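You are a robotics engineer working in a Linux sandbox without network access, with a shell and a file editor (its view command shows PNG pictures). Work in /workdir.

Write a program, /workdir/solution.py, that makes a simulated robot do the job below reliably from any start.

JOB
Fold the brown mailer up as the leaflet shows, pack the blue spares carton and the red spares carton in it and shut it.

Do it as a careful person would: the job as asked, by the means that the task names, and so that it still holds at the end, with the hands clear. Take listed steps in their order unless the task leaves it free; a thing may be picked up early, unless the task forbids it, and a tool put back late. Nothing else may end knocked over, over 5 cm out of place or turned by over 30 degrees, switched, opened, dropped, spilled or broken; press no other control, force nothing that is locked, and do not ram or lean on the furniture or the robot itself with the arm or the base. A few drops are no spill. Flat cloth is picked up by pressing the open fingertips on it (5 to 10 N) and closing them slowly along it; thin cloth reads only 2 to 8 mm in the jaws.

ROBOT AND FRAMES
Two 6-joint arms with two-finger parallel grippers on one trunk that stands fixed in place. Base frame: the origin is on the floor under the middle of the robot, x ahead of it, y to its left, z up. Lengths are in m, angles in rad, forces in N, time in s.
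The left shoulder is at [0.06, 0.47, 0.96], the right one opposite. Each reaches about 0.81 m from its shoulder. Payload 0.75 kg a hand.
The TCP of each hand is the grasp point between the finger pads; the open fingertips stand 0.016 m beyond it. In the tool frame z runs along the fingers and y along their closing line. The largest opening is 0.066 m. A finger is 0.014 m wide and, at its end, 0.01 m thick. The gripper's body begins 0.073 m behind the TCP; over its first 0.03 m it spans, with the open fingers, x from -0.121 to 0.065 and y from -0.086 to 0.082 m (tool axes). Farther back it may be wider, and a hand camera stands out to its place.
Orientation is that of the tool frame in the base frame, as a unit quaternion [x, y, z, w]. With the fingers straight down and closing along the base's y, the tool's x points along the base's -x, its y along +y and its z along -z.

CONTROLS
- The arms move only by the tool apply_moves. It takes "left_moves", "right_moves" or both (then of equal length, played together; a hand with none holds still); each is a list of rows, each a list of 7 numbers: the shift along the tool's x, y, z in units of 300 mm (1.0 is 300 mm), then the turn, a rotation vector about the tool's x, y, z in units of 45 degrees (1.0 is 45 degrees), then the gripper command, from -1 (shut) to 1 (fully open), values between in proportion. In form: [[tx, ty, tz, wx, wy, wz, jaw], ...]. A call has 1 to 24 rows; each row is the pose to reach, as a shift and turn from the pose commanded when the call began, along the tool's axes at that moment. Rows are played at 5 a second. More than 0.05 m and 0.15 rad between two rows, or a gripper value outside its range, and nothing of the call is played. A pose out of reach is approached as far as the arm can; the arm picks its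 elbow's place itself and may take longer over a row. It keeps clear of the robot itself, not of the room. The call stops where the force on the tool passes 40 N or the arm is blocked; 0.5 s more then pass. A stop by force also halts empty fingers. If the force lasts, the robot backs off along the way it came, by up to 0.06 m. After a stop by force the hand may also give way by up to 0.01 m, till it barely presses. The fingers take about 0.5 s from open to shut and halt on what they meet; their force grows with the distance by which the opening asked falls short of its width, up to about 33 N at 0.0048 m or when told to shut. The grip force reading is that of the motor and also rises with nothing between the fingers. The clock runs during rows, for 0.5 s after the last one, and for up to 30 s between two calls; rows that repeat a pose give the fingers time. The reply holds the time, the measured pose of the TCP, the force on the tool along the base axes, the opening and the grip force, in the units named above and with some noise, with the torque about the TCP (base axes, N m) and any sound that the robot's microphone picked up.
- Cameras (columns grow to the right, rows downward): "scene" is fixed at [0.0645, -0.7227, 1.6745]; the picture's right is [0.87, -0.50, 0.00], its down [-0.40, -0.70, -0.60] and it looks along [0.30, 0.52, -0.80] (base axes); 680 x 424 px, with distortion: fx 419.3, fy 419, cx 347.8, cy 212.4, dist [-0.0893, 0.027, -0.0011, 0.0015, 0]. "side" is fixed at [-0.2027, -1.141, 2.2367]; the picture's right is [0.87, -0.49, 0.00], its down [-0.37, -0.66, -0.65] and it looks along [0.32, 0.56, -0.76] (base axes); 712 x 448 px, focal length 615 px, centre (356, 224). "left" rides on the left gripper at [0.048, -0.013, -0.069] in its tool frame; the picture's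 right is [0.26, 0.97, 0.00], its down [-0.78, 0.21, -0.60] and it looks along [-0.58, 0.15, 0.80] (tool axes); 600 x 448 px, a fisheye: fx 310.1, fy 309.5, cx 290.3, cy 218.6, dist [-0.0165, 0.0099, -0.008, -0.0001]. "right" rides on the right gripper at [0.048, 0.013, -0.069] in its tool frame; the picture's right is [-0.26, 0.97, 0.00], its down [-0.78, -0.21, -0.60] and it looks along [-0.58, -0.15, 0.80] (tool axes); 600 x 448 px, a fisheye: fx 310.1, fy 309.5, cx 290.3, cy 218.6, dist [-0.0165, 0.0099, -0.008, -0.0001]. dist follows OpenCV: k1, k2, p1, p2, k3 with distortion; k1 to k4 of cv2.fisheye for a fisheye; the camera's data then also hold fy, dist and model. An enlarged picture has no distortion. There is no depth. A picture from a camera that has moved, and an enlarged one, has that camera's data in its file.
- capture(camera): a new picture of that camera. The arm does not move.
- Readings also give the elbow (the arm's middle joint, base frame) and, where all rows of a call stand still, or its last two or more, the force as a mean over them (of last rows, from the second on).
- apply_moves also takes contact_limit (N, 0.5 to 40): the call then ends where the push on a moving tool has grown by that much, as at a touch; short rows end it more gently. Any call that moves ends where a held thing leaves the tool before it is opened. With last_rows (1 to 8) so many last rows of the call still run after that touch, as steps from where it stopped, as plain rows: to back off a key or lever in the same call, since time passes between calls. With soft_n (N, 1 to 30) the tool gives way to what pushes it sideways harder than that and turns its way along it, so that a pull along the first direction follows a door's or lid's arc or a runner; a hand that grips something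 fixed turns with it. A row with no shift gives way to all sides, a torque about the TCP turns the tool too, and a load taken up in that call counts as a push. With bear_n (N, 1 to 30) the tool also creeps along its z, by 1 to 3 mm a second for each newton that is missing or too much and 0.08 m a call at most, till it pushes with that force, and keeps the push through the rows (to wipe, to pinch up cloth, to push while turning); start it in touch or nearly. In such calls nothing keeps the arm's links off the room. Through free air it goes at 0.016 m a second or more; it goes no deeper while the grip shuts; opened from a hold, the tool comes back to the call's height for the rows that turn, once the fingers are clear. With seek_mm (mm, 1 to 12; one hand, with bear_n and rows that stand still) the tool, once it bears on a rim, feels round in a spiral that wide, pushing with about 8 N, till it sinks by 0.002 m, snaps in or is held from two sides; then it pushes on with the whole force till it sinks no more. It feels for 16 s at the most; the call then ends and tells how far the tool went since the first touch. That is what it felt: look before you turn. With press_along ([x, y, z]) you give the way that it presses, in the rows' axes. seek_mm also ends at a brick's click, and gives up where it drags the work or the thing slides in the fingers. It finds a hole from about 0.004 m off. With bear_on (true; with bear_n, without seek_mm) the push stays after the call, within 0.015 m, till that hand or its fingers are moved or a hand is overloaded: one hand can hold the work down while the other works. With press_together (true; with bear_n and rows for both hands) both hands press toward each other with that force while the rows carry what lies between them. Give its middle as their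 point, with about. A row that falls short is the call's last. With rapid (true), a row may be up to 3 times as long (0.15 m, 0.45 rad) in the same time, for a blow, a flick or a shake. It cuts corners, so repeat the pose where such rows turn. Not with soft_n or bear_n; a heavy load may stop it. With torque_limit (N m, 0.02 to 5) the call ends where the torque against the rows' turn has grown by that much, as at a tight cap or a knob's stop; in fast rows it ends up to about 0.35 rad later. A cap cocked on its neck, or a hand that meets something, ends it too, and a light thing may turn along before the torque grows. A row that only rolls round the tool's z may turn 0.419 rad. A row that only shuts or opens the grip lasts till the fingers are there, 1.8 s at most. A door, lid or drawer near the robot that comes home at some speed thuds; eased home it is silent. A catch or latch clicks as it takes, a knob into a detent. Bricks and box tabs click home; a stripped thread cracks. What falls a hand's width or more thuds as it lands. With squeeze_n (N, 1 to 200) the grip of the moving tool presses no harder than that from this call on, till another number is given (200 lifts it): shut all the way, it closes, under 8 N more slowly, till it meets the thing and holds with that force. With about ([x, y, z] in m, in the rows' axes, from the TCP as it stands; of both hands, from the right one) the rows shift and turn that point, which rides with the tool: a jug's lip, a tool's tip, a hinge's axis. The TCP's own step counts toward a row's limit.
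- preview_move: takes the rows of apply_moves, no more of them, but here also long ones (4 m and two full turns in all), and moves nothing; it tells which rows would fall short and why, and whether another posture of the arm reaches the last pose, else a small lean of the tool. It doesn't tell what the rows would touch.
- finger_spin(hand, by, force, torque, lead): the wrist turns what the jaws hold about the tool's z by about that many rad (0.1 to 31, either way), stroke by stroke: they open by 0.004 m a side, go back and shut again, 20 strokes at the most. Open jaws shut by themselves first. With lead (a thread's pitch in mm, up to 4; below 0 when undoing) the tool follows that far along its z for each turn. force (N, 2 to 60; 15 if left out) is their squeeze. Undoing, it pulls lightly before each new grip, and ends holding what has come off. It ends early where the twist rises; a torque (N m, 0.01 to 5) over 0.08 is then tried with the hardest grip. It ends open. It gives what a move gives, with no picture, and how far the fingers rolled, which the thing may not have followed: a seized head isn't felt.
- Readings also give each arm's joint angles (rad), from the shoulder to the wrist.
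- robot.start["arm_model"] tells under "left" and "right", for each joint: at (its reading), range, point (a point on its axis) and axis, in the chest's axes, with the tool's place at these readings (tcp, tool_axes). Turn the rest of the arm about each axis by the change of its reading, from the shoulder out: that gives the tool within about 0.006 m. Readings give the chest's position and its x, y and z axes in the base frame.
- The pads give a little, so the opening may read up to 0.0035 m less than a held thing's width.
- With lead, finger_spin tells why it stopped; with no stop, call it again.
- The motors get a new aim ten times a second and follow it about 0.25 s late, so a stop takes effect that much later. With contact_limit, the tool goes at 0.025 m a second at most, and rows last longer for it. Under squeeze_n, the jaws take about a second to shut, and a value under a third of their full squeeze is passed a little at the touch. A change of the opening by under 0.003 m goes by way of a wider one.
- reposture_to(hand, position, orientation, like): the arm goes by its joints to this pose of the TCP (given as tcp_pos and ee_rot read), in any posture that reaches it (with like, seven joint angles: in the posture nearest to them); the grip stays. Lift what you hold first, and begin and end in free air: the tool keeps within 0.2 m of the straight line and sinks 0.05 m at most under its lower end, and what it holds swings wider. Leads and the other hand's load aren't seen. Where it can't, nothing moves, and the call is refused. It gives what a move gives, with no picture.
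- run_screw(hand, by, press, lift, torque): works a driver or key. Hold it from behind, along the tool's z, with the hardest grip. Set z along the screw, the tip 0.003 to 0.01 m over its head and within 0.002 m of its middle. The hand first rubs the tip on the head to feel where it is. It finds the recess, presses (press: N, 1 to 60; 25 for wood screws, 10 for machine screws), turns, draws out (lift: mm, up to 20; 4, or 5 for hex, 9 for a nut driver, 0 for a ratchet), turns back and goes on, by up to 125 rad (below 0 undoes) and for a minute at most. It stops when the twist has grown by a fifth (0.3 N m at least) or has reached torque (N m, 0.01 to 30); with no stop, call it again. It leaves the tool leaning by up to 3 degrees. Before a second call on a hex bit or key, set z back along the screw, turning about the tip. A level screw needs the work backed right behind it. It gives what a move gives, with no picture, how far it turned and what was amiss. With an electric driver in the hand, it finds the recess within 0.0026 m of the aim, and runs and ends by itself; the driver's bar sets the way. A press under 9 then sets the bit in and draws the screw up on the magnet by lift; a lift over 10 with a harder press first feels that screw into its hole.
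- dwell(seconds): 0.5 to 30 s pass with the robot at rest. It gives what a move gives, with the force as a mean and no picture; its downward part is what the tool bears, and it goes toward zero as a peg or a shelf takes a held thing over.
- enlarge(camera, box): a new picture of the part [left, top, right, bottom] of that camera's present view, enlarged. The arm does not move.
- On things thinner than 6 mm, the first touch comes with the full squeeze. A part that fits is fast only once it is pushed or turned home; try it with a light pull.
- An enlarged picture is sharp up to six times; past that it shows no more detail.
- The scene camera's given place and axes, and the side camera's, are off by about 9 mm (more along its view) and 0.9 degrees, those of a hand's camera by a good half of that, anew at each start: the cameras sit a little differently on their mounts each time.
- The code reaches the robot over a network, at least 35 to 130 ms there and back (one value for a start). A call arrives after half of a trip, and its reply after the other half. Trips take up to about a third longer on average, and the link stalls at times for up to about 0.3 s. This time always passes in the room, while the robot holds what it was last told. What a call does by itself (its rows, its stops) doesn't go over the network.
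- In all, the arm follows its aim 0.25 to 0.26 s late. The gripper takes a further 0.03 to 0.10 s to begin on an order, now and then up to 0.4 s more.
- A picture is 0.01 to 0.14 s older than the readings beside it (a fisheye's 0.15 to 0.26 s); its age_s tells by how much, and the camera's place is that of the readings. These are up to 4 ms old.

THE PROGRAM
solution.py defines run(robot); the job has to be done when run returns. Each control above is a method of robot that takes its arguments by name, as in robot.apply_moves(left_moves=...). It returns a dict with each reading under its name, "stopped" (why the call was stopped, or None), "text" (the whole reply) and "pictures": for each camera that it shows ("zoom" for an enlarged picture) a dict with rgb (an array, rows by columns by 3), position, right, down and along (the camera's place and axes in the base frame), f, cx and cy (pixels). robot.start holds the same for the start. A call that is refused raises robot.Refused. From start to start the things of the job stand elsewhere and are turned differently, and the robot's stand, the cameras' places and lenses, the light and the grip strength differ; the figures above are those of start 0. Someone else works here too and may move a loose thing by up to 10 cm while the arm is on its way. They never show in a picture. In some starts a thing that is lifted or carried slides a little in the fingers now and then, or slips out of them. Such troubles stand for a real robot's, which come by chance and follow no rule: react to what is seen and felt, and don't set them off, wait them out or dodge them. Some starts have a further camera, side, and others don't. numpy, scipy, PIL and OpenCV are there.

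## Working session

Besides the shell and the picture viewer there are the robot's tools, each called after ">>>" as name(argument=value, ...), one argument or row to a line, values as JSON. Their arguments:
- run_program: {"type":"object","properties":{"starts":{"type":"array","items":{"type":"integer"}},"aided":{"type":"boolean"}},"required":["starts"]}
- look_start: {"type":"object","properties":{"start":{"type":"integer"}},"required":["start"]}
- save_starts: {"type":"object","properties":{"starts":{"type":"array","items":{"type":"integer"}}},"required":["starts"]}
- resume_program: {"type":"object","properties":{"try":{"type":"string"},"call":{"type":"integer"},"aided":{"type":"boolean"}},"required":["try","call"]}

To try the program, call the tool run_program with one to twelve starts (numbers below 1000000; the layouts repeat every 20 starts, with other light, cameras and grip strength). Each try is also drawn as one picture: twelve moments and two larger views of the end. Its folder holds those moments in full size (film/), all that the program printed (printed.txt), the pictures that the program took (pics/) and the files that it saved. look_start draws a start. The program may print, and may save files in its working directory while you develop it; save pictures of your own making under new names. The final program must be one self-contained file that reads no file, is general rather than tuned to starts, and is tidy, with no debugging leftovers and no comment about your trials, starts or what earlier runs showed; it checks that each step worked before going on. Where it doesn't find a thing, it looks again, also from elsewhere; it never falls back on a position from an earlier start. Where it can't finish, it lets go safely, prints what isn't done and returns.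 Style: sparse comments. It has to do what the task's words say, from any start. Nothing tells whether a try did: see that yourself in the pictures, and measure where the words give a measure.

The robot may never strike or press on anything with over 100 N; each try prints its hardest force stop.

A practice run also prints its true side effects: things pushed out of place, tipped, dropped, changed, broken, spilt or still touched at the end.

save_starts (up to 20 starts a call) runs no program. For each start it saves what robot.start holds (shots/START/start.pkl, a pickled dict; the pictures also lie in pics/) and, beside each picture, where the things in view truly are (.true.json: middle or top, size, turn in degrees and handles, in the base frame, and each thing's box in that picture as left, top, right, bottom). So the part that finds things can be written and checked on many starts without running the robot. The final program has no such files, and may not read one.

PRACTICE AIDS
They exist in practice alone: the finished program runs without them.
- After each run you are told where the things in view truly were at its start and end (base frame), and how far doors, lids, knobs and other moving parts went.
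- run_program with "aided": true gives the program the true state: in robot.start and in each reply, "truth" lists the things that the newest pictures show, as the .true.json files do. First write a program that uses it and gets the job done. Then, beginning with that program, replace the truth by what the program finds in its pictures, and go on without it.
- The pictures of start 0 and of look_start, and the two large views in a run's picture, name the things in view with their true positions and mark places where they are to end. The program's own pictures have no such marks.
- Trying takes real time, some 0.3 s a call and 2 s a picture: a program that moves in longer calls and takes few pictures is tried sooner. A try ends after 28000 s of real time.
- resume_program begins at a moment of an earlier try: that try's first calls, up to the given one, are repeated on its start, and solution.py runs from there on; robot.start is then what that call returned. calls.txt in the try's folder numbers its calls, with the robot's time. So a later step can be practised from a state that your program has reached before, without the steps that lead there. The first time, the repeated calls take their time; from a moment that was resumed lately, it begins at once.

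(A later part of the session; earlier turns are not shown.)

```bash
cd /workdir; cat src/e_job.py src/f_fold.py
```

```text
# ---------------------------------------------------------------- finding the mailer, and the arms' own errors

MIDDLE = 55
TABLE_GUESS = 0.74


class Bench(Hands):
    """Knows where the mailer is and keeps the arms calibrated against it."""

    def __init__(self, robot):
        super().__init__(robot)
        self.table = TABLE_GUESS
        self.place = None
        self.angles = {}
        self.locked = set()
        self.sights = []
        self.views = []
        self.places = []

    @property
    def base(self):
        return flat_pose(*self.place, self.table)

    @property
    def poses(self):
        return PATTERN.fold(self.base, self.angles)

    def at(self, u, v, z, R, jaw=None, step=30, push=(0, 0, 0)):
        """A waypoint given on the mailer."""
        return Waypoint(self.base @ pose(R, np.array([u, v, z]) / 1000), jaw, step, self.base[:3, :3] @ push)

    def where(self, side):
        """The fingertips' (u, v, z)."""
        return (inverse(self.base) @ self.arm[side].tip)[:3, 3] * 1000

    def rise(self, side, mm, jaw=None, step=30):
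        """A waypoint straight above the hand's present aim."""
        return Waypoint(raised(self.arm[side].aim, mm), jaw, step)

    def capture(self, camera):
        return Sight(self.robot.capture(camera=camera)['pictures'][camera])

    def see(self, side):
        arm = self.arm[side]
        sight = self.capture(arm.name)
        sight.pose = arm.corrected(sight.given, arm.joints) @ nudge(arm.mount)
        return sight

    def observe(self, *sides, unsure={}):
        """Brings the mailer's place and angles up to date; False if the pictures do not show it well."""
        self.sights = [self.see(side) for side in sides]
        shape, self.share = Shape(self.place, self.table, self.angles, self.locked).follow(self.sights, unsure)
        if self.share > 0.5:
            self.place, self.angles = shape.place, shape.angles
        return self.share > 0.5

    def stand_by(self, side, middle, height, facing=0, ahead=0, left=0, out=0.16):
        """A reachable pose on the hand's own side of a place on the table, its camera turned that way."""
        arm = self.arm[side]
        spot = np.array([np.clip(middle[0] - 0.08, 0.26, 0.36), middle[1] + side * out])
        away = spot - arm.shoulder[:2]
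        spot = arm.shoulder[:2] + unit(away) * np.clip(np.linalg.norm(away), 0.3, 0.53)
        heading = np.degrees(np.arctan2(*(middle - spot)[::-1]))
        R = turn([0, 0, np.radians(heading)]) @ stance(facing, ahead, left * side)
        return pose(R, [*spot, self.table + height])

    def find_blank(self):
        sights = [Sight(picture) for picture in self.robot.start['pictures'].values()]
        for side in SIDES:
            self.jump(side, self.stand_by(side, np.array([0.42, 0.05]), 0.27, out=0.2))
        for y in (0.05, 0.25, -0.15, None):
            for sight in sorted(sights, key=lambda s: s.lens.get('model') == 'fisheye'):
                place = seek_blank(sight, self.table, np.radians(np.arange(0, 360, 6)))
                if camera_over_blank(sight, place, self.table):
                    self.place = place
                    return
            if y is not None:
                self.move({s: [Waypoint(self.stand_by(s, np.array([0.42, y]), 0.27, out=0.2), OPEN)] for s in SIDES})
                sights = [self.see(side) for side in SIDES] + [self.capture('scene')]
        raise Failed('the flat mailer was not found')

    def note_view(self, side):
        """Takes a picture of the flat blank for the calibration."""
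        arm, sight = self.arm[side], self.see(side)
        for yaws in (self.place[2] + np.radians([-8, -4, 0, 4, 8]), np.radians(np.arange(0, 360, 6))):
            place = seek_blank(sight, self.table, yaws)
            found = camera_over_blank(sight, place, self.table)
            if found:
                cover = np.linalg.inv(found[1]) * 4 + np.diag([0.0005] * 3 + [0.002] * 3) ** 2
                self.views.append(dict(side=side, joints=arm.joints, given=sight.given, seen=found[0],
                                       weight=np.linalg.inv(np.linalg.cholesky(cover)), epoch=len(self.places) - 1))
                return

    def adjust(self):
        """Fits joint offsets, camera mounts, the table's height and the blank's places to all views."""
        def unpack(x):
            for side, part in zip(SIDES, (x[:12], x[12:24])):
                self.arm[side].offsets, self.arm[side].mount = part[:6], part[6:]
            self.table = TABLE_GUESS + x[24]
            self.places = list(x[25:].reshape(-1, 3))

        def errors():
            for view in self.views:
                arm = self.arm[view['side']]
                camera = arm.corrected(view['given'], view['joints']) @ nudge(arm.mount)
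                yield view['weight'] @ between(flat_pose(*self.places[view['epoch']], self.table) @ view['seen'], camera)

        def misfit(x):
            unpack(x)
            robust = [e / (1 + e @ e / 50) ** 0.4 for e in errors()]
            return np.concatenate(robust + [(x - prior) / spread])

        spread = np.r_[([0.015, 0.015, 0.02, 0.04, 0.04, 0.04] + [0.004] * 3 + [0.007] * 3) * 2, 0.003,
                       [0.3] * (3 * len(self.places))]
        prior = np.r_[np.zeros(25), np.ravel(self.places)]
        start = np.r_[np.ravel([[self.arm[s].offsets, self.arm[s].mount] for s in SIDES]),
                      self.table - TABLE_GUESS, np.ravel(self.places)]
        unpack(least_squares(misfit, start, x_scale=np.minimum(spread, 0.03), max_nfev=25).x)
        self.place = self.places[-1].copy()
        for arm in self.arm.values():
            arm.aim = arm.forward(arm.q + arm.offsets) @ TO_TIP
        return [np.linalg.norm(e) for e in errors()]

    def survey(self, looks):
        """Looks at the flat blank with both hands from several poses; False if the views disagree."""
        self.places.append(self.place.copy())
        first = len(self.views)
        middle = carry(self.base, [MIDDLE / 1000, 0, 0])[:2]
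        for look in looks:
            self.move({side: [Waypoint(self.stand_by(side, middle, *look), OPEN), Waypoint()] for side in SIDES})
            for side in SIDES:
                self.note_view(side)
        errors = self.adjust()
        good = [view for view, e in zip(self.views, errors) if e < 10]
        counts = [sum(view['side'] == side and view['epoch'] == len(self.places) - 1 for view in good) for side in SIDES]
        self.views = good if min(counts) >= 0.7 * len(looks) else self.views[:first]
        return len(self.views) > first

    def calibrate(self):
        looks = [(0.24, 0, -10, 0), (0.16, 45, 0, -15), (0.10, 20, 20, 20), (0.17, -40, 5, 25),
                 (0.11, -25, -22, -5), (0.08, -45, 15, -25), (0.12, 40, -15, 15)]
        for _ in range(3):
            if self.survey(looks):
                return
            sight = self.capture('scene')
            place = seek_blank(sight, self.table, np.radians(np.arange(0, 360, 6)))
            if camera_over_blank(sight, place, self.table):
                self.place = place
        raise Failed('the hand cameras could not be calibrated on the flat mailer')


# ---------------------------------------------------------------- folding

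U, V, Z = np.eye(3)
TAPER = 15


def links(hinge, out, lengths, angles, up=Z):
    """The end of a row of panels that lie along `out` when flat, and the last one's angle."""
    total = np.cumsum(angles)
    return hinge + np.dot(lengths, np.outer(cosd(total), out) + np.outer(sind(total), up)), total[-1]


def lid_links(angles, reach=209.5):
    lengths = np.diff(np.minimum([0, 58.1, 157.9, 209.5], reach))
    return links(np.array([51.5, 0, 1.5]), U, lengths, np.where(lengths > 0, angles, 0))


def side_links(side, angles, u=0.0, reach=120.7):
    lengths = np.diff(np.minimum([0, 57.8, 64.7, 120.7], reach))
    return links(np.array([u, side * 93.3, 1.5]), side * V, lengths, np.where(lengths > 0, angles, 0))


class Folder(Bench):
    """The strokes that fold the mailer."""

    def __init__(self, robot):
        super().__init__(robot)
        self.way_out = {side: [] for side in SIDES}

    def angle(self, *names):
        return np.array([self.angles.get(name, 0.0) for name in names]).squeeze()

    def home(self, side):
        """From here a hand sees the whole mailer and can turn above it."""
        frame, shoulder = flat_pose(*self.place[:2], np.clip(wrap(self.place[2]), -0.35, 0.35), self.table), self.arm[side].shoulder
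        spot = carry(frame, [-0.02, side * 0.2, 0.175])
        spot[0] = max(spot[0], 0.3)
        away = (spot - shoulder)[:2]
        spot[:2] = shoulder[:2] + unit(away) * min(np.linalg.norm(away), 0.56)
        return Waypoint(pose(frame[:3, :3] @ stance(-90 * side), spot), OPEN, None)

    def way_in(self, side, *way):
        """These waypoints, the first reached by the joints; they are kept to leave by."""
        self.way_out[side] = [point._replace(jaw=None, push=(0, 0, 0), step=25) for point in way[::-1]]
        return [way[0]._replace(step=None), *way[1:]]

    def leave(self, side):
        way, self.way_out[side] = self.way_out[side], []
        return [Waypoint(), *way, self.home(side), Waypoint(), Waypoint()]

    def go_home(self, *sides):
        self.move({side: self.leave(side) for side in sides})
        for side in sides:
            if self.arm[side].astray:
                self.jump(side, self.home(side).tip)

    def press(self, side, u, v, R, force, jaw=SHUT):
        """The way to press the fingertips on flat card."""
        z = 4 + np.abs(R[2, :2]) @ [7, 9]
        way = self.way_in(side, self.at(u - 110 * R[0, 2], v - 110 * R[1, 2] + 30 * side, 130, R, jaw), self.at(u, v, z + 12, R, step=25))
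        return way + [self.at(u, v, z, R, step=4), self.at(u, v, z, R, push=(0, 0, -force))]

    def hold_middle(self, side):
        return self.press(side, -5, -5, stance(43, 18, 17), 20)

    def hold_rear(self, side):
        return self.press(side, 32, 0, stance(90, -8, -22), 22)

    def hold_side(self, side, force=15):
        return self.press(side, 0, side * 184, stance(90 * side, 0, -14 * side), force)

    def touch(self, point, normal, R, push, width=0, step=30):
        """A fingertip's leading corner at a point of the card whose outward normal is given.

        With a width the jaws stand that far open, and its sign picks the finger along the tool's y.
        """
        x, y = np.tanh(6 * normal @ R)[:2]
        across = 4.5 * y - width / 2 - 4.5 * np.sign(width) if width else 9 * y
        return self.at(*(point + R @ [7 * x, across, 0]), R, abs(width) / 33 - 1, step, push)

    def behind(self, edge, angle, out, overlap, R, across=0.0, along=0.0, gap=0.0, width=0):
        """A fingertip `overlap` mm past a flap's edge, against its outside, with forces across and along it.

        While the flap is flatter than the finger's face, its edge lies on that face. A width above 0
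        uses the outer finger's pad, one below 0 the inner finger's back.
        """
        face = max(angle, np.degrees(np.arctan2(-R[2, 2], -R[:, 2] @ out)) + TAPER * (width <= 0))
        way = lambda a: cosd(a) * out + sind(a) * Z
        point = edge + 1.5 * way(angle - 90) - overlap * way(face) + gap * out
        push = across * way(angle + 90) - along * way(angle)
        return self.touch(point, way(face - 90), R, push, width * np.sign(out @ R[:, 1]))

    def bite(self, side, edge, angle, out, R, most, width=0):
        """Sets a finger down just outside a flap's edge, on the table if that is low; gives how far it reaches under it."""
        overlap = min(edge[2] - 1.5 - 10 * abs(R[:, 2] @ out) - 7 * abs(R[2, 0]), most)
        start = self.behind(edge, angle, out, overlap, R, gap=7, width=width)
        above = [start._replace(tip=raised(start.tip, z)) for z in (max(110 - edge[2], 50), overlap + 11)]
        down = [start._replace(push=(0, 0, -2.0))] * (2 if overlap < 5 else 0)
        self.move({side: self.way_in(side, above[0]) + [above[1], start._replace(step=4)] + down})
        return overlap

    def stroke(self, side, way, back):
        """Plays a stroke whose first waypoint makes the touch, then eases back and keeps the way out."""
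        down = self.arm[side].push
        touch = way[0]._replace(push=way[0].push + down)
        self.move({side: [way[0]._replace(step=3, push=down), touch, touch]})
        self.trace(side, 'touch')
        self.move({side: [*way, way[-1]]})
        self.trace(side, 'stroke', True)
        self.move({side: back})
        self.way_out[side] = [self.rise(side, max(50, 130 - self.where(side)[2]))]

    def lift_lid(self):
        """Lifts the tuck's edge, so that the back wall keeps an angle."""
        rest = self.angle('back', 'lid', 'tuck')
        edge = lambda more: lid_links(rest + [more, np.interp(more, [0, 12, 30], [0, 13, 20]), min(more / 3, 5)])
        lean = lambda angle: stance(-90, np.interp(angle, [40, 85], [1.5, -15]), np.interp(angle, [40, 85], [0, -12]))
        overlap = self.bite(LEFT, edge(0)[0] + 40 * V, edge(0)[1], U, lean(edge(0)[1]), 15)

        def point(more, force, gap=0):
            spot, angle = edge(more)
            along = np.interp(angle, [25, 75], [4 if overlap < 5 else 2.5, 1])
            return self.behind(spot + 40 * V, angle, U, overlap, lean(angle), 1.2 * force * min(more / 10, 1), force * along, gap)

        mores = np.r_[0, 0.5, 2:12:2, 12:58 - rest[0]:3]
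        low = max(0.6 * (rest[0] + mores[-1]) - 12 - rest[0], 4)
        self.stroke(LEFT, [point(more, 1) for more in mores],
                    [point(more, 0.4) for more in np.arange(mores[-2], low, -6)] + [point(low, 0, 22)._replace(step=8)])

    def fold_back(self, most, wait=0):
        """Pushes the back wall over past upright, sliding down the lid to the wall itself."""
        rest = self.angle('back', 'lid', 'tuck')

        def point(angle, force, gap=0.0):
            overlap = np.interp(angle, [65, 85, 125], [32, 45, 161])
            R = stance(0, -np.interp(angle, [20, 50, 115, 160], [0, 20, 20, 0]), -np.interp(angle, [20, 50], [12, 8]))
            angles = np.r_[angle, rest[1:] + force * np.interp(overlap, [32, 150], [10, 0]) * np.array([1, 0.2])]
            across = force * np.interp(angle, [125, 155], [140, 360]) / (209.5 - overlap)
            if angle < 66:
                return self.behind(*lid_links(angles), U, overlap, R, across, force * np.interp(angle, [20, 50], [1.5, 0.4]), gap)
            return self.behind(*lid_links(angles, 209.5 - overlap), U, 0, R, across)

        first = point(rest[0], 0, 14)
        self.move({LEFT: self.way_in(LEFT, first._replace(tip=raised(first.tip, 80))) + [first]})
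        self.move({LEFT: [point(rest[0], 0)] + [point(a, 1) for a in np.r_[rest[0] + 8:most:5, [most] * (2 + 5 * wait)]]})
        self.trace(LEFT, 'fold back', True)
        self.move({LEFT: [point(a, 0.5 * (a > 95)) for a in np.arange(most - 6, 62, -7)]})
        self.way_out[LEFT] = [self.rise(LEFT, 60)]

    def lift_front(self):
        rest, R = float(self.angle('front')), stance(-90, -1.5, 0)
        edge = lambda angle: links(np.array([-51.5, -43, 1.5]), -U, [57.5], [angle])
        overlap = self.bite(RIGHT, *edge(rest), -U, R, 10)

        def point(angle, force, gap=0):
            along = np.interp(angle, [20, 65], [6, 2.5])
            return self.behind(*edge(angle), -U, overlap, R, 2.4 * force * min((angle - rest) / 15, 1), force * along, gap)

        self.stroke(RIGHT, [point(angle, 1) for angle in np.r_[rest, rest + 3:72:5]],
                    [point(angle, 0.4) for angle in (60, 50, 40)] + [point(30, 0, 10)])

    def fold_front(self, most, wait=0):
        """Pushes the lifted front wall over past upright with a pad."""
        rest = float(self.angle('front'))
        edge = lambda angle: links(np.array([-51.5, -66, 1.5]), -U, [57.5], [angle])
        lean = lambda angle: stance(-90, np.interp(angle, [60, 140], [4, 12]), 14)
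        width = lambda angle: np.interp(angle, [30, 90], [66, 26])
        overlap = self.bite(RIGHT, *edge(rest), -U, lean(rest), 14, width(rest))

        def point(angle, force, gap=0):
            across = min((angle - rest) / 15, 1) * np.interp(angle, [125, 145], [175, 230]) / (57.5 - overlap * (angle > 90))
            along = np.interp(angle, [25, 75], [4, 0])
            return self.behind(*edge(angle), -U, overlap, lean(angle), force * across, force * along, gap, width(angle))

        low = 0.6 * most - 14
        self.stroke(RIGHT, [point(angle, 1) for angle in np.r_[rest, rest + 3:most:5, most]] + [point(most, 1)] * (5 * wait),
                    [point(angle, 0.5 * (angle > low + 20)) for angle in np.arange(most - 6, low, -8)] + [point(low, 0, 10)])

    def lift_side(self, side):
        """Lifts a side wall's edge, so that a finger can get behind it."""
        rest, R = self.angle(('outer', side), ('top', side), ('inner', side)), stance(180, 0, 1.5 * side)
        edge = lambda more: side_links(side, rest + [more, np.interp(more, [0, 12, 30], [0, 10, 16]), np.interp(more, [0, 12, 30], [0, 9, 13])], -22)
        overlap = self.bite(side, *edge(0), side * V, R, 15)

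        def point(more, force, gap=0):
            spot, angle = edge(more)
            along = np.interp(angle, [25, 75], [4 if overlap < 5 else 2.5, 1])
            return self.behind(spot, angle, side * V, overlap, R, force * min(more / 10, 1), force * along, gap)

        mores = np.r_[0, 1, 3:12:3, 12:48 - rest[0]:4]
        self.stroke(side, [point(more, 1) for more in mores],
                    [point(more, 0.4) for more in mores[-3:4:-2]] + [point(mores[5], 0, 18)._replace(step=8)])

    def from_side(self, side, first):
        """Brings a nearly level finger in from beside the mailer."""
        shifted = lambda v, z: first._replace(tip=pose(p=self.base[:3, :3] @ [0, side * v, z]) @ first.tip)
        self.move({side: self.way_in(side, shifted(0.05, 0.1), shifted(0.04, 0.01)) + [first._replace(step=12)]})

    def fold_ear(self, wall, side, most, wait=0):
        """Pushes an ear round past square; the wall gives way a little, first forward and then back."""
        end = 1 if wall == 'back' else -1
        stands, rest = self.angle(wall, (wall + ' ear', side))

        def point(angle, force, gap=0.0):
            tilt = np.interp(angle, [0, 25, 45, 90, 130], [stands, min(stands + 8, 90), min(stands + 8, 90), 74, 68])
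            reach = np.interp(angle, [70, 105, 140], [36, 18, 30])
            up, out = end * cosd(tilt) * U + sind(tilt) * Z, end * sind(tilt) * U - cosd(tilt) * Z
            way = lambda a: side * cosd(a) * V - sind(a) * out
            spot = np.array([end * 51.5, side * 90, 1.5]) + 26 * up + reach * way(angle) + (1.5 + gap) * way(angle - 90)
            R = stance(-side * (86 + 4 * end), end * np.interp(angle, [80, 140], [0, 6]), -54 * side)
            return self.touch(spot, way(angle - 90), R, force * (1.5 * way(angle + 90) + 0.5 * (angle > 55) * unit(out + Z)))

        self.from_side(side, point(rest, 0, 12))
        way = [point(rest, 0)._replace(step=4)] + [point(a, 1) for a in np.r_[rest + 4:most:8, most]]
        for k in range(0, len(way), 12):
            self.move({side: way[k:k + 12]})
            self.trace(side, 'ear', True)
        self.move({side: [way[-1]] * (1 + 5 * wait)})
        self.move({side: [point(a, 0.5 * (a > 110)) for a in np.arange(most - 10, 80, -10)] + [point(85, 0, 20)]})
        self.way_out[side] = [Waypoint(pose(p=self.base[:3, :3] @ [0, side * 0.04, 0.1]) @ self.arm[side].aim)]

    def right_wall(self, wall, side):
        """Pushes a wall that leans out upright again."""
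        end, R = 1 if wall == 'back' else -1, stance(-85 * side, 0, -58 * side)

        def point(angle, force, gap=0.0):
            way = lambda a: end * cosd(a) * U + sind(a) * Z
            spot = np.array([end * 51.5, side * 82, 1.5]) + 34 * way(angle) + (4 + gap) * way(angle - 90)
            return self.touch(spot, way(angle - 90), R, force * way(angle + 90))

        stands = float(self.angle(wall))
        self.from_side(side, point(stands, 0, 12))
        self.move({side: [point(a, 1.0)._replace(step=4) for a in (stands, 96, 96, 96)]})
        self.trace(side, 'right', True)
        self.move({side: [point(80, 0)._replace(step=3), point(75, 0, 8)]})

    def hold_base(self, side, force=15):
        return self.press(side, -8, side * 31, stance(180, 8, -24 * side), force)

    def roll_side(self, side):
        """Pushes a lifted side wall up and its inner wall over, till the jaws straddle it."""
        rest, out, u = self.angle(('outer', side), ('top', side), ('inner', side)), side * V, -14
        lean = lambda outer: stance(180, np.interp(outer, [50, 90], [4, 10]), -side * np.interp(outer, [50, 90], [6, 17]))
        overlap = self.bite(side, *side_links(side, rest, u), out, lean(rest[0]), 24, -42)
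        way = []
        for outer in np.r_[rest[0]:91:6, 91]:
            bent = min((outer - rest[0]) / 12, 1)
            edge, angle = side_links(side, [outer, *(rest[1:] + bent * np.array([14, 11]))], u)
            way.append(self.behind(edge, angle, out, np.interp(angle, [60, 90], [overlap, 24]), lean(outer), bent,
                                   np.interp(angle, [25, 75], [2.5, 0.3]), width=-42))
        self.move({side: [way[0]._replace(step=3)] + way[1:]})
        self.trace(side, 'outer up', True)
        way = [self.behind(*side_links(side, [91, top, np.interp(top, [15, 90], [11, 15])], u, 64.7 + 33), out, 0, lean(90), 2.2, width=-42)
               for top in np.r_[rest[1] + 24:70:10, 70]]
        self.move({side: way + [way[-1]]})
        self.trace(side, 'over', True)

    def pinch_side(self, side):
        """Goes down astride the side wall and strokes its tab home; False if no click was heard."""
        def grip(z, lean, width, force=3):
            return self.at(-14, side * (95 - max(width, 10) / 2), z - sind(lean) * width / 2, stance(180, 10, -lean * side),
                           width / 33 - 1, 3, -force * Z)

        clicks = self.clicks
        self.move({side: [grip(*stage) for stage in ((58, 16, 42), (48, 12, 42), (38, 8, 39), (28, 4, 34), (23, 0, 28), (22, 0, 20))]})
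        self.trace(side, 'astride', True)
        for width in (10.5, 9.5, 8.8, 8):
            self.move({side: [grip(26, 0, 14)] * 4 + [grip(26, 0, width)] * 2 + [grip(13, 0, width, 4 + 4 * (10.5 - width))] * 5})
            self.trace(side, 'pinch', True)
            if self.clicks > clicks:
                break
        self.move({side: [grip(16, 0, 30, 0)] * 3 + [self.rise(side, 70, step=15)]})
        self.way_out[side] = [self.rise(side, 50)]
        return self.clicks > clicks

    def hold_front(self, side, facing=None, force=8):
        """The way to pinch the front wall and press it on the table."""
        front = min(float(self.angle('front')), 89)
        R, jaw = stance(facing or 90 * side, 90 - front, -8 * side), 0.1
        grip = lambda reach, *more, **rest: self.at(*links(np.array([-51.5, side * 12, 1.5]), -U, [reach], [front])[0], R, *more, **rest)
        way = self.way_in(side, grip(150, jaw), grip(80), grip(32, step=15))
        self.way_out[side] = [grip(32, jaw)] * 3 + self.way_out[side]
        return way + [grip(32)] + [grip(32, SHUT)] * 4 + [grip(32, push=-force * Z)]

    def lid_axes(self, slope):
        """For the lid at this angle to the table: its crease's place, its way up, its outward normal, and its turn."""
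        hinge = links(np.array([51.5, 0, 1.5]), U, [58.1], [float(self.angle('back'))])[0]
        R = turn(-V * np.radians(slope - 90))
        return hinge, R @ Z, R @ U, R

    def astride_wing(self, side, slope, width, depth, push=(0, 0, 0), jaw=None):
        """Jaws from the side round the lid and its folded wing, the rear one on the lid."""
        hinge, up, out, R = self.lid_axes(slope)
        spot = hinge + side * (82 - depth) * V + 62 * up + (1.5 - width / 2) * out
        return self.at(*spot, R @ stance(90 * side, 0, -60 * side), width / 33 - 1 if jaw is None else jaw, 8, push)

    def fold_wing(self, side):
        """Pushes a wing round with the front finger, then pinches it flat on the lid."""
        slope, rest = self.angle('back', 'lid').sum(), float(self.angle(('wing', side)))
        hinge, up, out, R = self.lid_axes(slope)
        R = R @ stance(90 * side, 0, -60 * side)
        way = lambda a: side * cosd(a) * V - sind(a) * out

        def point(angle, force, gap=0.0):
            reach, height = np.interp(angle, [70, 110], [37, 27]), np.interp(angle, [40, 110], [54, 62])
            spot = hinge + side * 82 * V + height * up + reach * way(angle) + (1.5 + gap) * way(angle - 90)
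            return self.touch(spot, way(angle - 90), R, force * way(angle + 90), -50 * np.sign(out @ R[:, 1]))

        self.from_side(side, point(rest, 0, 14))
        self.move({side: [point(rest, 0)._replace(step=4)] + [point(a, 1.5) for a in np.arange(rest + 4, 60, 8)]})
        self.trace(side, 'wing', True)
        self.move({side: [point(a, 1.5) for a in np.arange(62, 126, 8)]})
        self.trace(side, 'wing', True)
        self.move({side: [self.astride_wing(side, slope, width, depth) for width, depth in
                          ((36, 16), (30, 20), (24, 24), (17, 27), (10, 28), (4, 28), (0, 28), (0, 28), (0, 28))]})
        self.trace(side, 'wing flat', True)
        self.way_out[side] = []

    def free_wing(self, side):
        """The way to draw the fingers off the pinched wing."""
        slope, tip = self.angle('back', 'lid').sum(), self.arm[side].tip
        out = self.lid_axes(slope)[2]
        stages = ((10, 0), (20, 2), (30, 8), (42, 18), (48, 32), (48, 58)) if slope < 120 else ((9, 0), (9, 0), (12, 14), (12, 30), (6, 58))
        way = [Waypoint(pose(p=self.base[:3, :3] @ (side * back * V - (width - 5) / 2 * out) / 1000) @ tip, width / 33 - 1, 8)
               for width, back in stages]
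        self.way_out[side] = [way[-1]._replace(tip=pose(p=self.base[:3, :3] @ [0, side * 0.04, 0.015]) @ way[-1].tip, step=25)]
        return way

    def clamp(self, side, slope, push=(0, 0, 0)):
        return self.astride_wing(side, slope, 4, 28, push - 5 * Z, SHUT)

    def tilt_lid(self, side, slope):
        """Leans the lid by its pinched wing."""
        now = self.angle('back', 'lid').sum()
        self.move({side: [self.clamp(side, a) for a in np.linspace(now, slope, 10)]})
        self.angles['lid'] += slope - now

    def tuck_in(self, side, most):
        """Pushes the tuck round and lowers it behind the front wall, the other hand leading the lid by its wing."""
        start, rest = self.angle('back', 'lid').sum(), float(self.angle('tuck'))
        way = lambda a: cosd(a) * U + sind(a) * Z

        def point(slope, angle, force, gap=0.0):
            hinge, up, _, _ = self.lid_axes(slope)
            heading = slope + angle
            spot = hinge + 99.8 * up - 28 * side * V + np.interp(angle, [30, 110], [37, 26]) * way(heading) + (1.5 + gap) * way(heading - 90)
            R = stance(90 * side, np.interp(heading, [170, 270], [0, 20]), -17 * side)
            return self.touch(spot, way(heading - 90), R, force * way(heading + 90), -60 * np.sign(R[0, 1]))

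        def lead(stages):
            points = [point(*stage) for stage in stages]
            self.move({side: points, -side: [self.clamp(-side, slope, -force * way(slope + angle + 90)) for slope, angle, force in stages]})

        first = point(start, rest, 0, 15)
        self.move({side: self.way_in(side, first._replace(tip=raised(first.tip, 40))) + [first._replace(step=12)]})
        lead([(start, rest, 0)] + [(start, a, np.interp(a, [rest, rest + 15, most], [0, 3, 4.5])) for a in np.r_[rest + 5:most:8, most]])
        self.trace(side, 'tuck', True)
        self.trace(-side, 'holder')
        lead([(slope, most, 4.5) for slope in np.linspace(start, 156, 12)] + [(156, most, 4.5)])
        self.trace(side, 'in', True)
        self.trace(-side, 'holder')
        lead([(156, most - 6, 2), (156, most - 14, 0), (156, most - 30, 0)])
        self.angles.update(lid=self.angles['lid'] + 156 - start, tuck=103)
        self.way_out[side] = [self.rise(side, 70)]

    def on_lid(self, side, slope, force):
        hinge, up, out, _ = self.lid_axes(slope)
        return self.touch(hinge + 80 * up + 1.5 * out + 10 * side * V, out, stance(90 * side, 0, -14 * side), -force * Z, step=6)

    def shut_lid(self, side):
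        """Keeps the lid down while the other hand lets go of its wing, then presses it home."""
        start = self.angle('back', 'lid').sum()
        first = self.on_lid(side, start, 0)
        self.move({side: self.way_in(side, first._replace(tip=raised(first.tip, 70))) + [first]})
        self.move({-side: self.free_wing(-side)})
        self.trace(side, 'free', True)
        self.go_home(-side)
        self.trace(side, 'free', True)
        self.move({side: [self.on_lid(side, slope, 3) for slope in np.arange(start + 2, 181, 3)] + [self.on_lid(side, 181, 7)] * 15})
        self.trace(side, 'down', True)
        self.way_out[side] = [self.rise(side, 12, step=3), self.rise(side, 90)]
```

```bash
cd /workdir; cat src/g_pack.py src/h_run.py
```

```text
# ---------------------------------------------------------------- the cartons

GRASP_LEAN = 15
SURE = 0.45


class Packer(Folder):
    """Finds, slides, picks and stows the cartons."""

    def __init__(self, robot):
        super().__init__(robot)
        self.cartons = {}

    def inside(self, place):
        u, v, _ = carry(inverse(self.base), [*place[:2], self.table]) * 1000
        return bool(self.locked) and abs(u) < 53 and abs(v) < 90

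    def note_carton(self, colour, sights):
        share, place = max((seek_carton(sight, colour, self.table, self.poses) for sight in sights), key=lambda fit: fit[0])
        if share > SURE:
            self.cartons[colour] = place
        return share > SURE

    def find_carton(self, colour):
        """Looks for a carton with one camera after another, and from several places."""
        if self.note_carton(colour, [self.see(RIGHT)]):
            return
        for side, middle in ((RIGHT, (0.55, -0.1)), (LEFT, (0.55, 0.12)), (RIGHT, self.place[:2]), (LEFT, self.place[:2]),
                             (RIGHT, (0.62, -0.2)), (RIGHT, (0.3, -0.15)), (LEFT, (0.4, 0.3))):
            spot = Waypoint(self.stand_by(side, np.array(middle), 0.25, out=0.1), OPEN, None)
            self.move({side: self.way_in(side, spot) + [Waypoint()] * 2})
            found = self.note_carton(colour, [self.see(side)]) or self.note_carton(colour, [self.capture('scene')])
            self.go_home(side)
            if found:
                return
        raise Failed('the %s carton was not found' % colour)

    def obstacles(self, colour):
        others = [carton_points(other, place, self.table) for other, place in self.cartons.items() if other != colour]
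        return np.vstack([PATTERN.skin(self.poses), *others])

    def hover(self, side, colour, aim, jaw):
        """Goes over the carton and looks; False if it is no longer there. `aim` gives the fingers' pose on it."""
        self.move({side: self.way_in(side, Waypoint(raised(aim(), 170), OPEN)) + [Waypoint(raised(aim(), 60))] * 3})
        for _ in range(2):
            before = self.cartons[colour]
            if not self.note_carton(colour, [self.see(side)]):
                break
            shift = apart(before, self.cartons[colour]) * [1, 1, 0]
            if np.linalg.norm(shift) > 0.035 or abs(np.sin(self.cartons[colour][2] - before[2])) > 0.3:
                self.go_home(side)
                return False
            self.move({side: [Waypoint(raised(aim(), 40), jaw)] * 3})
            if np.linalg.norm(shift) < 0.012:
                return True
        self.go_home(side)
        self.find_carton(colour)
        return False

    def pressing(self, side, spot, facing):
        """Shut fingertips on top of a carton at this spot, leaning out as far as the reach needs."""
        away = spot[:2] - self.arm[side].shoulder[:2]
        lean = np.interp(np.linalg.norm(away), [0.54, 0.69, 0.735], [0, 33, 50])
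        R = turn([0, 0, np.arctan2(away[1], away[0])]) @ stance(facing, lean)
        edge = np.abs(R[2, :2]) @ [0.007, 0.009]
        return pose(R, [*(spot[:2] + unit(away) * edge), self.table + 0.018 + edge])

    def plan_slide(self, colour, wanted):
        """The hand, its facing and the nearest wanted spot to which it can slide the carton; or None."""
        start, things = self.cartons[colour][:2], self.obstacles(colour)
        low = cKDTree(things[things[:, 2] < self.table + 0.025, :2])
        spots = np.mgrid[0.28:0.645:0.01, min(start[1], -0.11):0.31:0.01].reshape(2, -1).T
        spots = spots[wanted(spots) & (low.query(spots)[0] > 0.045)]
        spots = spots[np.argsort(np.linalg.norm(spots - start, axis=1))]
        for side in sorted(SIDES, key=lambda side: np.linalg.norm(start - self.arm[side].shoulder[:2])):
            for spot in spots:
                path = np.linspace(start, spot, 9)
                if (np.linalg.norm(path - self.arm[side].shoulder[:2], axis=1).max() > 0.735
                        or low.query(path)[0].min() < min(0.036, low.query(start)[0] - 0.002)):
                    continue
                for facing in (0, 50, -50, 90, -90):
                    tips = [self.pressing(side, point, facing) for point in path[::2]]
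                    ends = [raised(tip, mm) for tip in tips[::4] for mm in (60, 115, 170)]
                    if (all(hand_gap(tip, 0, things) > 10 for tip in tips + ends[3:])
                            and all(hand_gap(tip, 66, things) > 10 for tip in ends[:3])
                            and all(self.arm[side].posture(tip) is not None for tip in (tips[0], tips[-1], ends[2]))):
                        return side, facing, spot
        return None

    def slide(self, colour, side, facing, spot):
        aim = lambda: self.pressing(side, self.cartons[colour], facing)
        if not self.hover(side, colour, aim, SHUT):
            return
        start = self.cartons[colour][:2]
        push = np.r_[2 * unit(spot - start), -5]
        path = np.linspace(start, spot, int(np.linalg.norm(spot - start) / 0.012) + 2)
        self.move({side: [Waypoint(raised(aim(), 10), step=15), Waypoint(aim(), step=4), Waypoint(push=-5 * Z), Waypoint()._replace(push=-5 * Z)]
                   + [Waypoint(self.pressing(side, point, facing), push=push) for point in path] + [Waypoint(push=-5 * Z)]})
        self.trace(side, 'slid', True)
        self.cartons[colour] = np.r_[spot, self.cartons[colour][2]]
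        self.move({side: [self.rise(side, 0), self.rise(side, 12, step=4), self.rise(side, 70, OPEN)] + [Waypoint()] * 3})
        seen = self.note_carton(colour, [self.see(side)])
        self.way_out[side] = [self.rise(side, 100)]
        self.go_home(side)
        if not seen:
            self.find_carton(colour)

    def grasping(self, colour, heading):
        """Fingers across the carton's short side, leaning along it toward the end nearest to this heading."""
        x, y, yaw = self.cartons[colour]
        R = turn([0, 0, yaw + np.pi * (np.cos(yaw - heading) < 0)]) @ stance(180, GRASP_LEAN)
        floor = self.table + CARD * self.inside(self.cartons[colour])
        return pose(R, np.array([x, y, floor + 0.011]) + 0.0065 * R[:, 2])

    def route(self, side, grasp, v):
        """The poses that carry a carton from its grasp to over its place in the mailer."""
        over = lambda u, v, z: self.at(u, v, z, stance(180, GRASP_LEAN)).tip
        if self.inside(grasp[:3, 3]):
            return [raised(grasp, 4), over(-8, v, 12)]
        return [raised(grasp, 28), over(-30, side * 165, 84), over(-10, v, 84), over(-8, v, 24)]

    def plan_pick(self, colour, v):
        """A hand and heading with which the carton can be picked and carried as it lies; or None."""
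        things, yaw = self.obstacles(colour), self.cartons[colour][2]
        for side in (RIGHT, LEFT):
            for heading in sorted((yaw, yaw + np.pi), key=lambda heading: -np.cos(heading - self.place[2])):
                grasp = self.grasping(colour, heading)
                route = self.route(side, grasp, v)
                if self.inside(self.cartons[colour]):
                    clear = np.cos(heading - self.place[2]) > 0.85
                else:
                    way = [route[0] @ nudge(between(*route[:2]) * share) for share in np.linspace(0, 1, 8)]
                    clear = (np.cos(heading - self.place[2]) > -0.35 and all(hand_gap(tip, 50, things) > 10 for tip in way)
                             and all(hand_gap(raised(grasp, mm), 60, things) > 6 for mm in (0, 60, 115, 170)))
                if clear and all(self.arm[side].reaches(tip) for tip in (grasp, route[-1])):
                    return side, heading
        return None

    def stow(self, colour, side, heading, v):
        """Picks the carton and sets it down in the mailer; if it slips, it is left where it lands."""
        arm, width = self.arm[side], CARTONS[colour][1]
        aim = lambda: self.grasping(colour, heading)
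        holds = lambda: abs(arm.width * 1000 - width + 1) < 5
        if not self.hover(side, colour, aim, (width + 19) / 33 - 1):
            return
        self.move({side: [Waypoint(raised(aim(), 18), step=12), Waypoint(aim(), step=5), Waypoint()] + [Waypoint(jaw=SHUT)] * 5})
        self.trace(side, 'grasp', True)
        route = self.route(side, aim(), v)
        for way in ([Waypoint(route[0], step=8)], [Waypoint(tip, step=16) for tip in route[1:]],
                    [self.at(-8, v, 9, stance(180, GRASP_LEAN), step=4), Waypoint(push=-Z)]):
            if not (holds() and self.move({side: way}, carrying=True)):
                break
            self.trace(side, 'carry', True)
        self.move({side: [Waypoint(jaw=(width + 12) / 33 - 1)] * 4})
        self.move({side: [self.rise(side, 15, step=5), self.rise(side, max(95 - self.where(side)[2], 15), step=15)] + [Waypoint(jaw=OPEN)] * 3})
        sights = [self.see(side)]
        seen = {other: self.note_carton(other, sights) for other in CARTONS if other == colour or self.inside(self.cartons[other])}
        self.way_out[side] = [Waypoint(pose(p=self.base[:3, :3] @ [-0.01, 0, 0.05]) @ arm.aim)]
        self.go_home(side)
        if not seen[colour]:
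            self.find_carton(colour)

    def stowed(self, colour):
        """Whether the carton lies in the mailer, clear of where the wings and the tuck come down."""
        u, v, _ = carry(inverse(self.base), carton_points(colour, self.cartons[colour], self.table)).T * 1000
        return self.inside(self.cartons[colour]) and u.min() > -47 and np.abs(v).max() < 70


# ---------------------------------------------------------------- the job

LID_PLACE, FRONT_PLACE, WORK_PLACE, PACK_PLACE, SHUT_PLACE = np.array(
    [(0.355, 0.135, 20), (0.385, 0.125, 20), (0.37, 0.06, 0), (0.35, 0.07, 45), (0.375, 0.06, 8)]) * [1, 1, np.pi / 180]
TURNING_SPOT, BLANK_MIDDLE = np.array([0.425, 0.125]), np.array([0.038, 0, 0])
LOCKED = {'outer': 89.5, 'top': 81.5, 'inner': 98, 'front ear': 89.5, 'back ear': 89.5}
ENDS = ('back', 'front')


def stages(place, goal):
    """The places on the way to a goal; a blank that faces the wrong way is first turned round in the open."""
    yaw, way = wrap(place[2]), []
    while abs(yaw) > 0.75 and abs(yaw - goal[2]) > 0.4:
        yaw -= np.clip(yaw - goal[2], -0.95, 0.95)
        way.append(np.r_[TURNING_SPOT - (turn([0, 0, yaw]) @ BLANK_MIDDLE)[:2], yaw])
    return way + [goal]


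def swept(route, angles, more=np.zeros((0, 3))):
    """Points of the table that the mailer, and further points that go with it, pass over."""
    skin = np.vstack([PATTERN.skin(PATTERN.fold(np.eye(4), angles)), more])
    places = [a + apart(a, b) * share for a, b in zip(route, route[1:]) for share in np.linspace(0, 1, 12)]
    return np.vstack([carry(flat_pose(*place, 0), skin[skin[:, 2] < 0.025])[:, :2] for place in places])


def folding_room():
    fingers = np.mgrid[-0.036:0.01:0.008, -0.28:0.281:0.008, 0:1].reshape(3, -1).T
    upright = dict(front=80, back=80)
    return np.vstack([swept([LID_PLACE, FRONT_PLACE], {}), swept([FRONT_PLACE, WORK_PLACE], upright),
                      swept([WORK_PLACE] * 2, upright, fingers)])


class Job(Packer):
    """The steps in their order, each checked and tried again where it did not take."""

    def __init__(self, robot):
        super().__init__(robot)
        self.hold = None

    def until(self, done, attempt, trouble, tries=4):
        for _ in range(tries):
            if done():
                return
            attempt()
        if not done():
            raise Failed(trouble)

    def look(self, *sides, unsure={}):
        """Observes with these hands; if that fails, from higher up and with all loose creases in doubt."""
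        if self.observe(*sides, unsure=unsure):
            return
        doubt = {name: (angle - 30, angle + 30) for name, angle in self.angles.items() if name not in self.locked}
        for ahead in (0.0, -0.04, 0.06):
            self.move({side: [Waypoint(pose(p=(ahead, 0, 0.06)) @ self.home(side).tip, OPEN)] * 3 for side in sides})
            if self.observe(*sides, unsure={**doubt, **unsure}):
                return
        raise Failed('the mailer could not be made out')

    def back_off(self, side, unsure={}):
        self.go_home(side)
        self.look(side, unsure=unsure)

    def let_go(self):
        if self.hold:
            side, self.hold = self.hold[0], None
            self.go_home(side)
            self.look(*SIDES)

    def secure(self, place, side, grip):
        """Has one hand hold the mailer by this grip, near the place where the next stroke needs it."""
        def take_hold():
            self.let_go()
            self.bring(place)
            self.hold = (side, grip.__name__, self.place)
            self.move({side: grip(side)})
            self.look(-side)

        self.until(lambda: self.hold and self.hold[:2] == (side, grip.__name__) and near(self.place, self.hold[2], 10, 6),
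                   take_hold, 'the mailer could not be held')

    # ------------------------------------------------------------ moving things about

    def bring(self, goal):
        def move_on():
            route = [self.place, *stages(self.place, goal)]
            self.make_room(route)
            if near(self.place, route[0], 10, 5):
                self.shift(goal) if self.locked else self.drag(route[1], len(route) > 2)
                self.look(*SIDES)

        self.until(lambda: near(self.place, goal, 16, 6), move_on, 'the mailer could not be moved', 7)

    def make_room(self, route):
        """Slides the cartons out of the mailer's way."""
        room = cKDTree(np.vstack([swept(route, self.angles)] + ([] if self.locked else [folding_room()])))
        for colour in CARTONS:
            if not self.note_carton(colour, self.sights) and colour not in self.cartons:
                self.find_carton(colour)
        for colour in list(CARTONS) * 3:
            place = self.cartons[colour]
            if not self.inside(place) and room.query(carton_points(colour, place, 0)[:, :2])[0].min() < 0.009:
                plan = self.plan_slide(colour, lambda spots: room.query(spots)[0] > 0.052)
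                if plan:
                    self.slide(colour, *plan)
                    self.look(*SIDES)

    def tow(self, sides, goal, pull, force):
        """Takes the mailer along with the hands that are on it."""
        start, change, base = self.place, apart(self.place, goal), self.base
        count = int(np.linalg.norm(change * [1, 1, 0.2]) / 0.012) + 2
        moves = [flat_pose(*(start + change * k / count), self.table) @ inverse(base) for k in range(count + 1)]
        ways = {}
        for side in sides:
            tips = [T @ self.arm[side].aim for T in moves]
            ways[side] = [Waypoint(B, push=pull * unit((B - A)[:3, 3] + 1e-9) - force * Z) for A, B in zip(tips, tips[1:])]
            self.way_out[side] = [point._replace(tip=moves[-1] @ point.tip) for point in self.way_out[side]]
        self.move(ways)
        self.place = start + change

    def drag(self, goal, turning):
        """Slides the blank with two hands: on its side walls, or for a turn on whatever lies left and right."""
        def grip(side):
            if not turning:
                return self.hold_side(side, 6)
            midway = flat_pose(*(self.place + apart(self.place, goal) / 2), 0)
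            wanted = carry(inverse(midway), carry(midway, BLANK_MIDDLE) + [-0.02, side * 0.19, 0])[:2] * 1000
            spots = np.array(mirrored([(0, 184), (0, 122), (-85, 68), (80, 68), (180, 60), (235, 40)]))
            u, v = spots[np.linalg.norm(spots - wanted, axis=1).argmin()]
            return self.press(side, u, v, midway[:3, :3].T @ stance(90 * side, 6, -16 * side), 6)

        self.move({side: grip(side) for side in SIDES})
        self.tow(SIDES, goal, 2.5, 6)
        self.move({side: [self.rise(side, 0), self.rise(side, 12, step=4), self.rise(side, 135)] for side in SIDES})
        self.way_out = {side: [] for side in SIDES}
        self.go_home(*SIDES)

    def shift(self, goal):
        """Slides the box by its pinched front wall."""
        walls = [carry(flat_pose(*place, 0), [-0.05, 0, 0])[:2] for place in (self.place, goal)]
        side = min(SIDES, key=lambda side: np.linalg.norm(walls - self.arm[side].shoulder[:2], axis=1).max())
        self.move({side: self.hold_front(side, -90, 2)})
        if self.arm[side].width > 0.0005:
            self.tow([side], goal, 0.7, 2)
        self.go_home(*SIDES)

    # ------------------------------------------------------------ the leaflet's steps

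    def get_ready(self):
        self.find_blank()
        self.calibrate()
        self.go_home(*SIDES)
        self.look(*SIDES)
        self.make_room([self.place, *stages(self.place, LID_PLACE)])

    def start_back(self):
        def attempt():
            self.secure(LID_PLACE, RIGHT, self.hold_middle)
            self.lift_lid()
            self.angles = dict(back=0, lid=2, tuck=0) | self.angles
            self.back_off(LEFT, {'back': (-2, 45)})

        self.until(lambda: self.angle('back') > 16, attempt, 'the back wall would not lift')

    def raise_front(self):
        def attempt():
            self.secure(FRONT_PLACE, LEFT, self.hold_rear)
            self.lift_front() if self.angle('front') < 18 else self.fold_front(146, 8)
            self.angles.setdefault('front', 0)
            self.back_off(RIGHT, {'front': (-2, 100)})

        self.until(lambda: self.angle('front') > 68, attempt, 'the front wall would not stand', 8)
        self.angles |= {('front ear', side): -12 for side in SIDES}

    def raise_back(self):
        def attempt():
            self.secure(FRONT_PLACE, RIGHT, self.hold_side)
            self.fold_back(155, 6)
            self.angles |= {('back ear', side): -12 for side in SIDES} | dict(lid=4)
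            self.back_off(LEFT, {'back': (10, 100)})

        self.until(lambda: self.angle('back') > 68, attempt, 'the back wall would not stand')

    def turn_in_ears(self, sides=SIDES):
        def attempt():
            self.secure(WORK_PLACE, -side, self.hold_side)
            self.fold_ear(wall, side, 158, 3)
            self.back_off(side, {wall: (55, 95), (wall + ' ear', side): (-20, 115)})

        for side in sides:
            for wall in ENDS:
                self.until(lambda: self.angle((wall + ' ear', side)) > 78, attempt, 'an ear would not stay in')

    def square_ends(self):
        def attempt():
            self.secure(WORK_PLACE, LEFT, self.hold_side)
            self.right_wall(wall, RIGHT)
            self.back_off(RIGHT, {wall: (55, 95)})

        for wall in ENDS:
            self.until(lambda: self.angle(wall) > 82.5, attempt, 'the %s wall would not stand upright' % wall)

    def lock_side(self, side):
        outer, top, inner = (('outer', side), ('top', side), ('inner', side))

        def lift():
            self.secure(WORK_PLACE, -side, self.hold_base)
            self.lift_side(side)
            self.angles = {outer: 0, top: 3, inner: 1} | self.angles
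            self.back_off(side, {outer: (-2, 45)})

        self.until(lambda: self.angle(outer) > 10, lift, 'the %s wall would not lift' % NAME[side], 5)
        self.secure(WORK_PLACE, -side, self.hold_base)
        self.roll_side(side)
        self.hold = None
        self.go_home(-side)
        if not self.pinch_side(side):
            raise Failed('the %s wall did not lock' % NAME[side])
        self.angles |= {(name, side): angle for name, angle in LOCKED.items()}
        self.locked |= {(name, side) for name in LOCKED}
        self.go_home(side)
        self.look(*SIDES)

    def lock_right(self):
        self.lock_side(RIGHT)

    def lock_left(self):
        self.lock_side(LEFT)

    def fetch(self, colour):
        """Slides a carton to where the right hand can pick it, or at least reach it."""
        things = self.obstacles(colour)
        high, low = cKDTree(things[things[:, 2] > self.table + 0.07, :2]), cKDTree(things[:, :2])
        start, shoulder = self.cartons[colour][:2], self.arm[RIGHT].shoulder[:2]

        def handy(spots):
            return ((np.linalg.norm(spots - shoulder, axis=1) < 0.565) & (high.query(spots)[0] > 0.125)
                    & (low.query(spots)[0] > 0.065) & (np.linalg.norm(spots - start, axis=1) > 0.02))

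        def nearer(spots):
            return np.linalg.norm(spots - shoulder, axis=1) < min(np.linalg.norm(start - shoulder) - 0.04, 0.7)

        plan = self.plan_slide(colour, handy) or self.plan_slide(colour, nearer)
        if plan:
            self.slide(colour, *plan)
        return plan

    def slot(self, colour):
        """The place along the box for a carton: the end that the other has left free."""
        for other, place in self.cartons.items():
            if other != colour and self.inside(place):
                return -32 * np.sign(carry(inverse(self.base), [*place[:2], 0])[1])
        return 32

    def pack(self):
        def attempt():
            self.bring(PACK_PLACE)
            waiting = [colour for colour in CARTONS if not self.stowed(colour)]
            plans = {colour: self.plan_pick(colour, self.slot(colour)) for colour in waiting}
            ready = [colour for colour in waiting if plans[colour]]
            if ready:
                self.stow(ready[0], *plans[ready[0]], self.slot(ready[0]))
            elif not any(self.fetch(colour) for colour in waiting if not self.inside(self.cartons[colour])):
                raise Failed('the %s carton is out of reach' % waiting[0])
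            self.look(*SIDES)

        self.until(lambda: all(self.stowed(colour) for colour in CARTONS), attempt, 'the cartons could not be packed', 14)

    def turn_in_wing(self):
        def attempt():
            self.secure(SHUT_PLACE, RIGHT, self.hold_front)
            self.fold_wing(LEFT)
            self.move({LEFT: [Waypoint()] * 15})
            self.move({LEFT: self.free_wing(LEFT)})
            self.angles[wing] = 100
            self.back_off(LEFT, {wing: (0, 125)})

        wing = ('wing', LEFT)
        self.until(lambda: self.angle(wing) > 92, attempt, 'the left wing would not stay in')

    def shut(self):
        self.secure(SHUT_PLACE, LEFT, self.hold_front)
        self.fold_wing(RIGHT)
        self.angles['wing', RIGHT] = 172
        self.hold = None
        self.go_home(LEFT)

        def attempt():
            self.tilt_lid(RIGHT, 130)
            self.look(LEFT)
            self.tuck_in(LEFT, 118)
            self.back_off(LEFT, {'tuck': (20, 115)})

        self.until(lambda: self.angle('tuck') > 90, attempt, 'the tuck would not go in')
        self.shut_lid(LEFT)
        self.angles |= {'lid': 90, 'tuck': 90, ('wing', RIGHT): 101}
        self.go_home(LEFT)
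        self.look(*SIDES)

    def steps(self):
        return [self.get_ready, self.start_back, self.raise_front, self.raise_back, self.turn_in_ears, self.square_ends,
                self.lock_right, self.lock_left, self.pack, self.turn_in_wing, self.shut]
```

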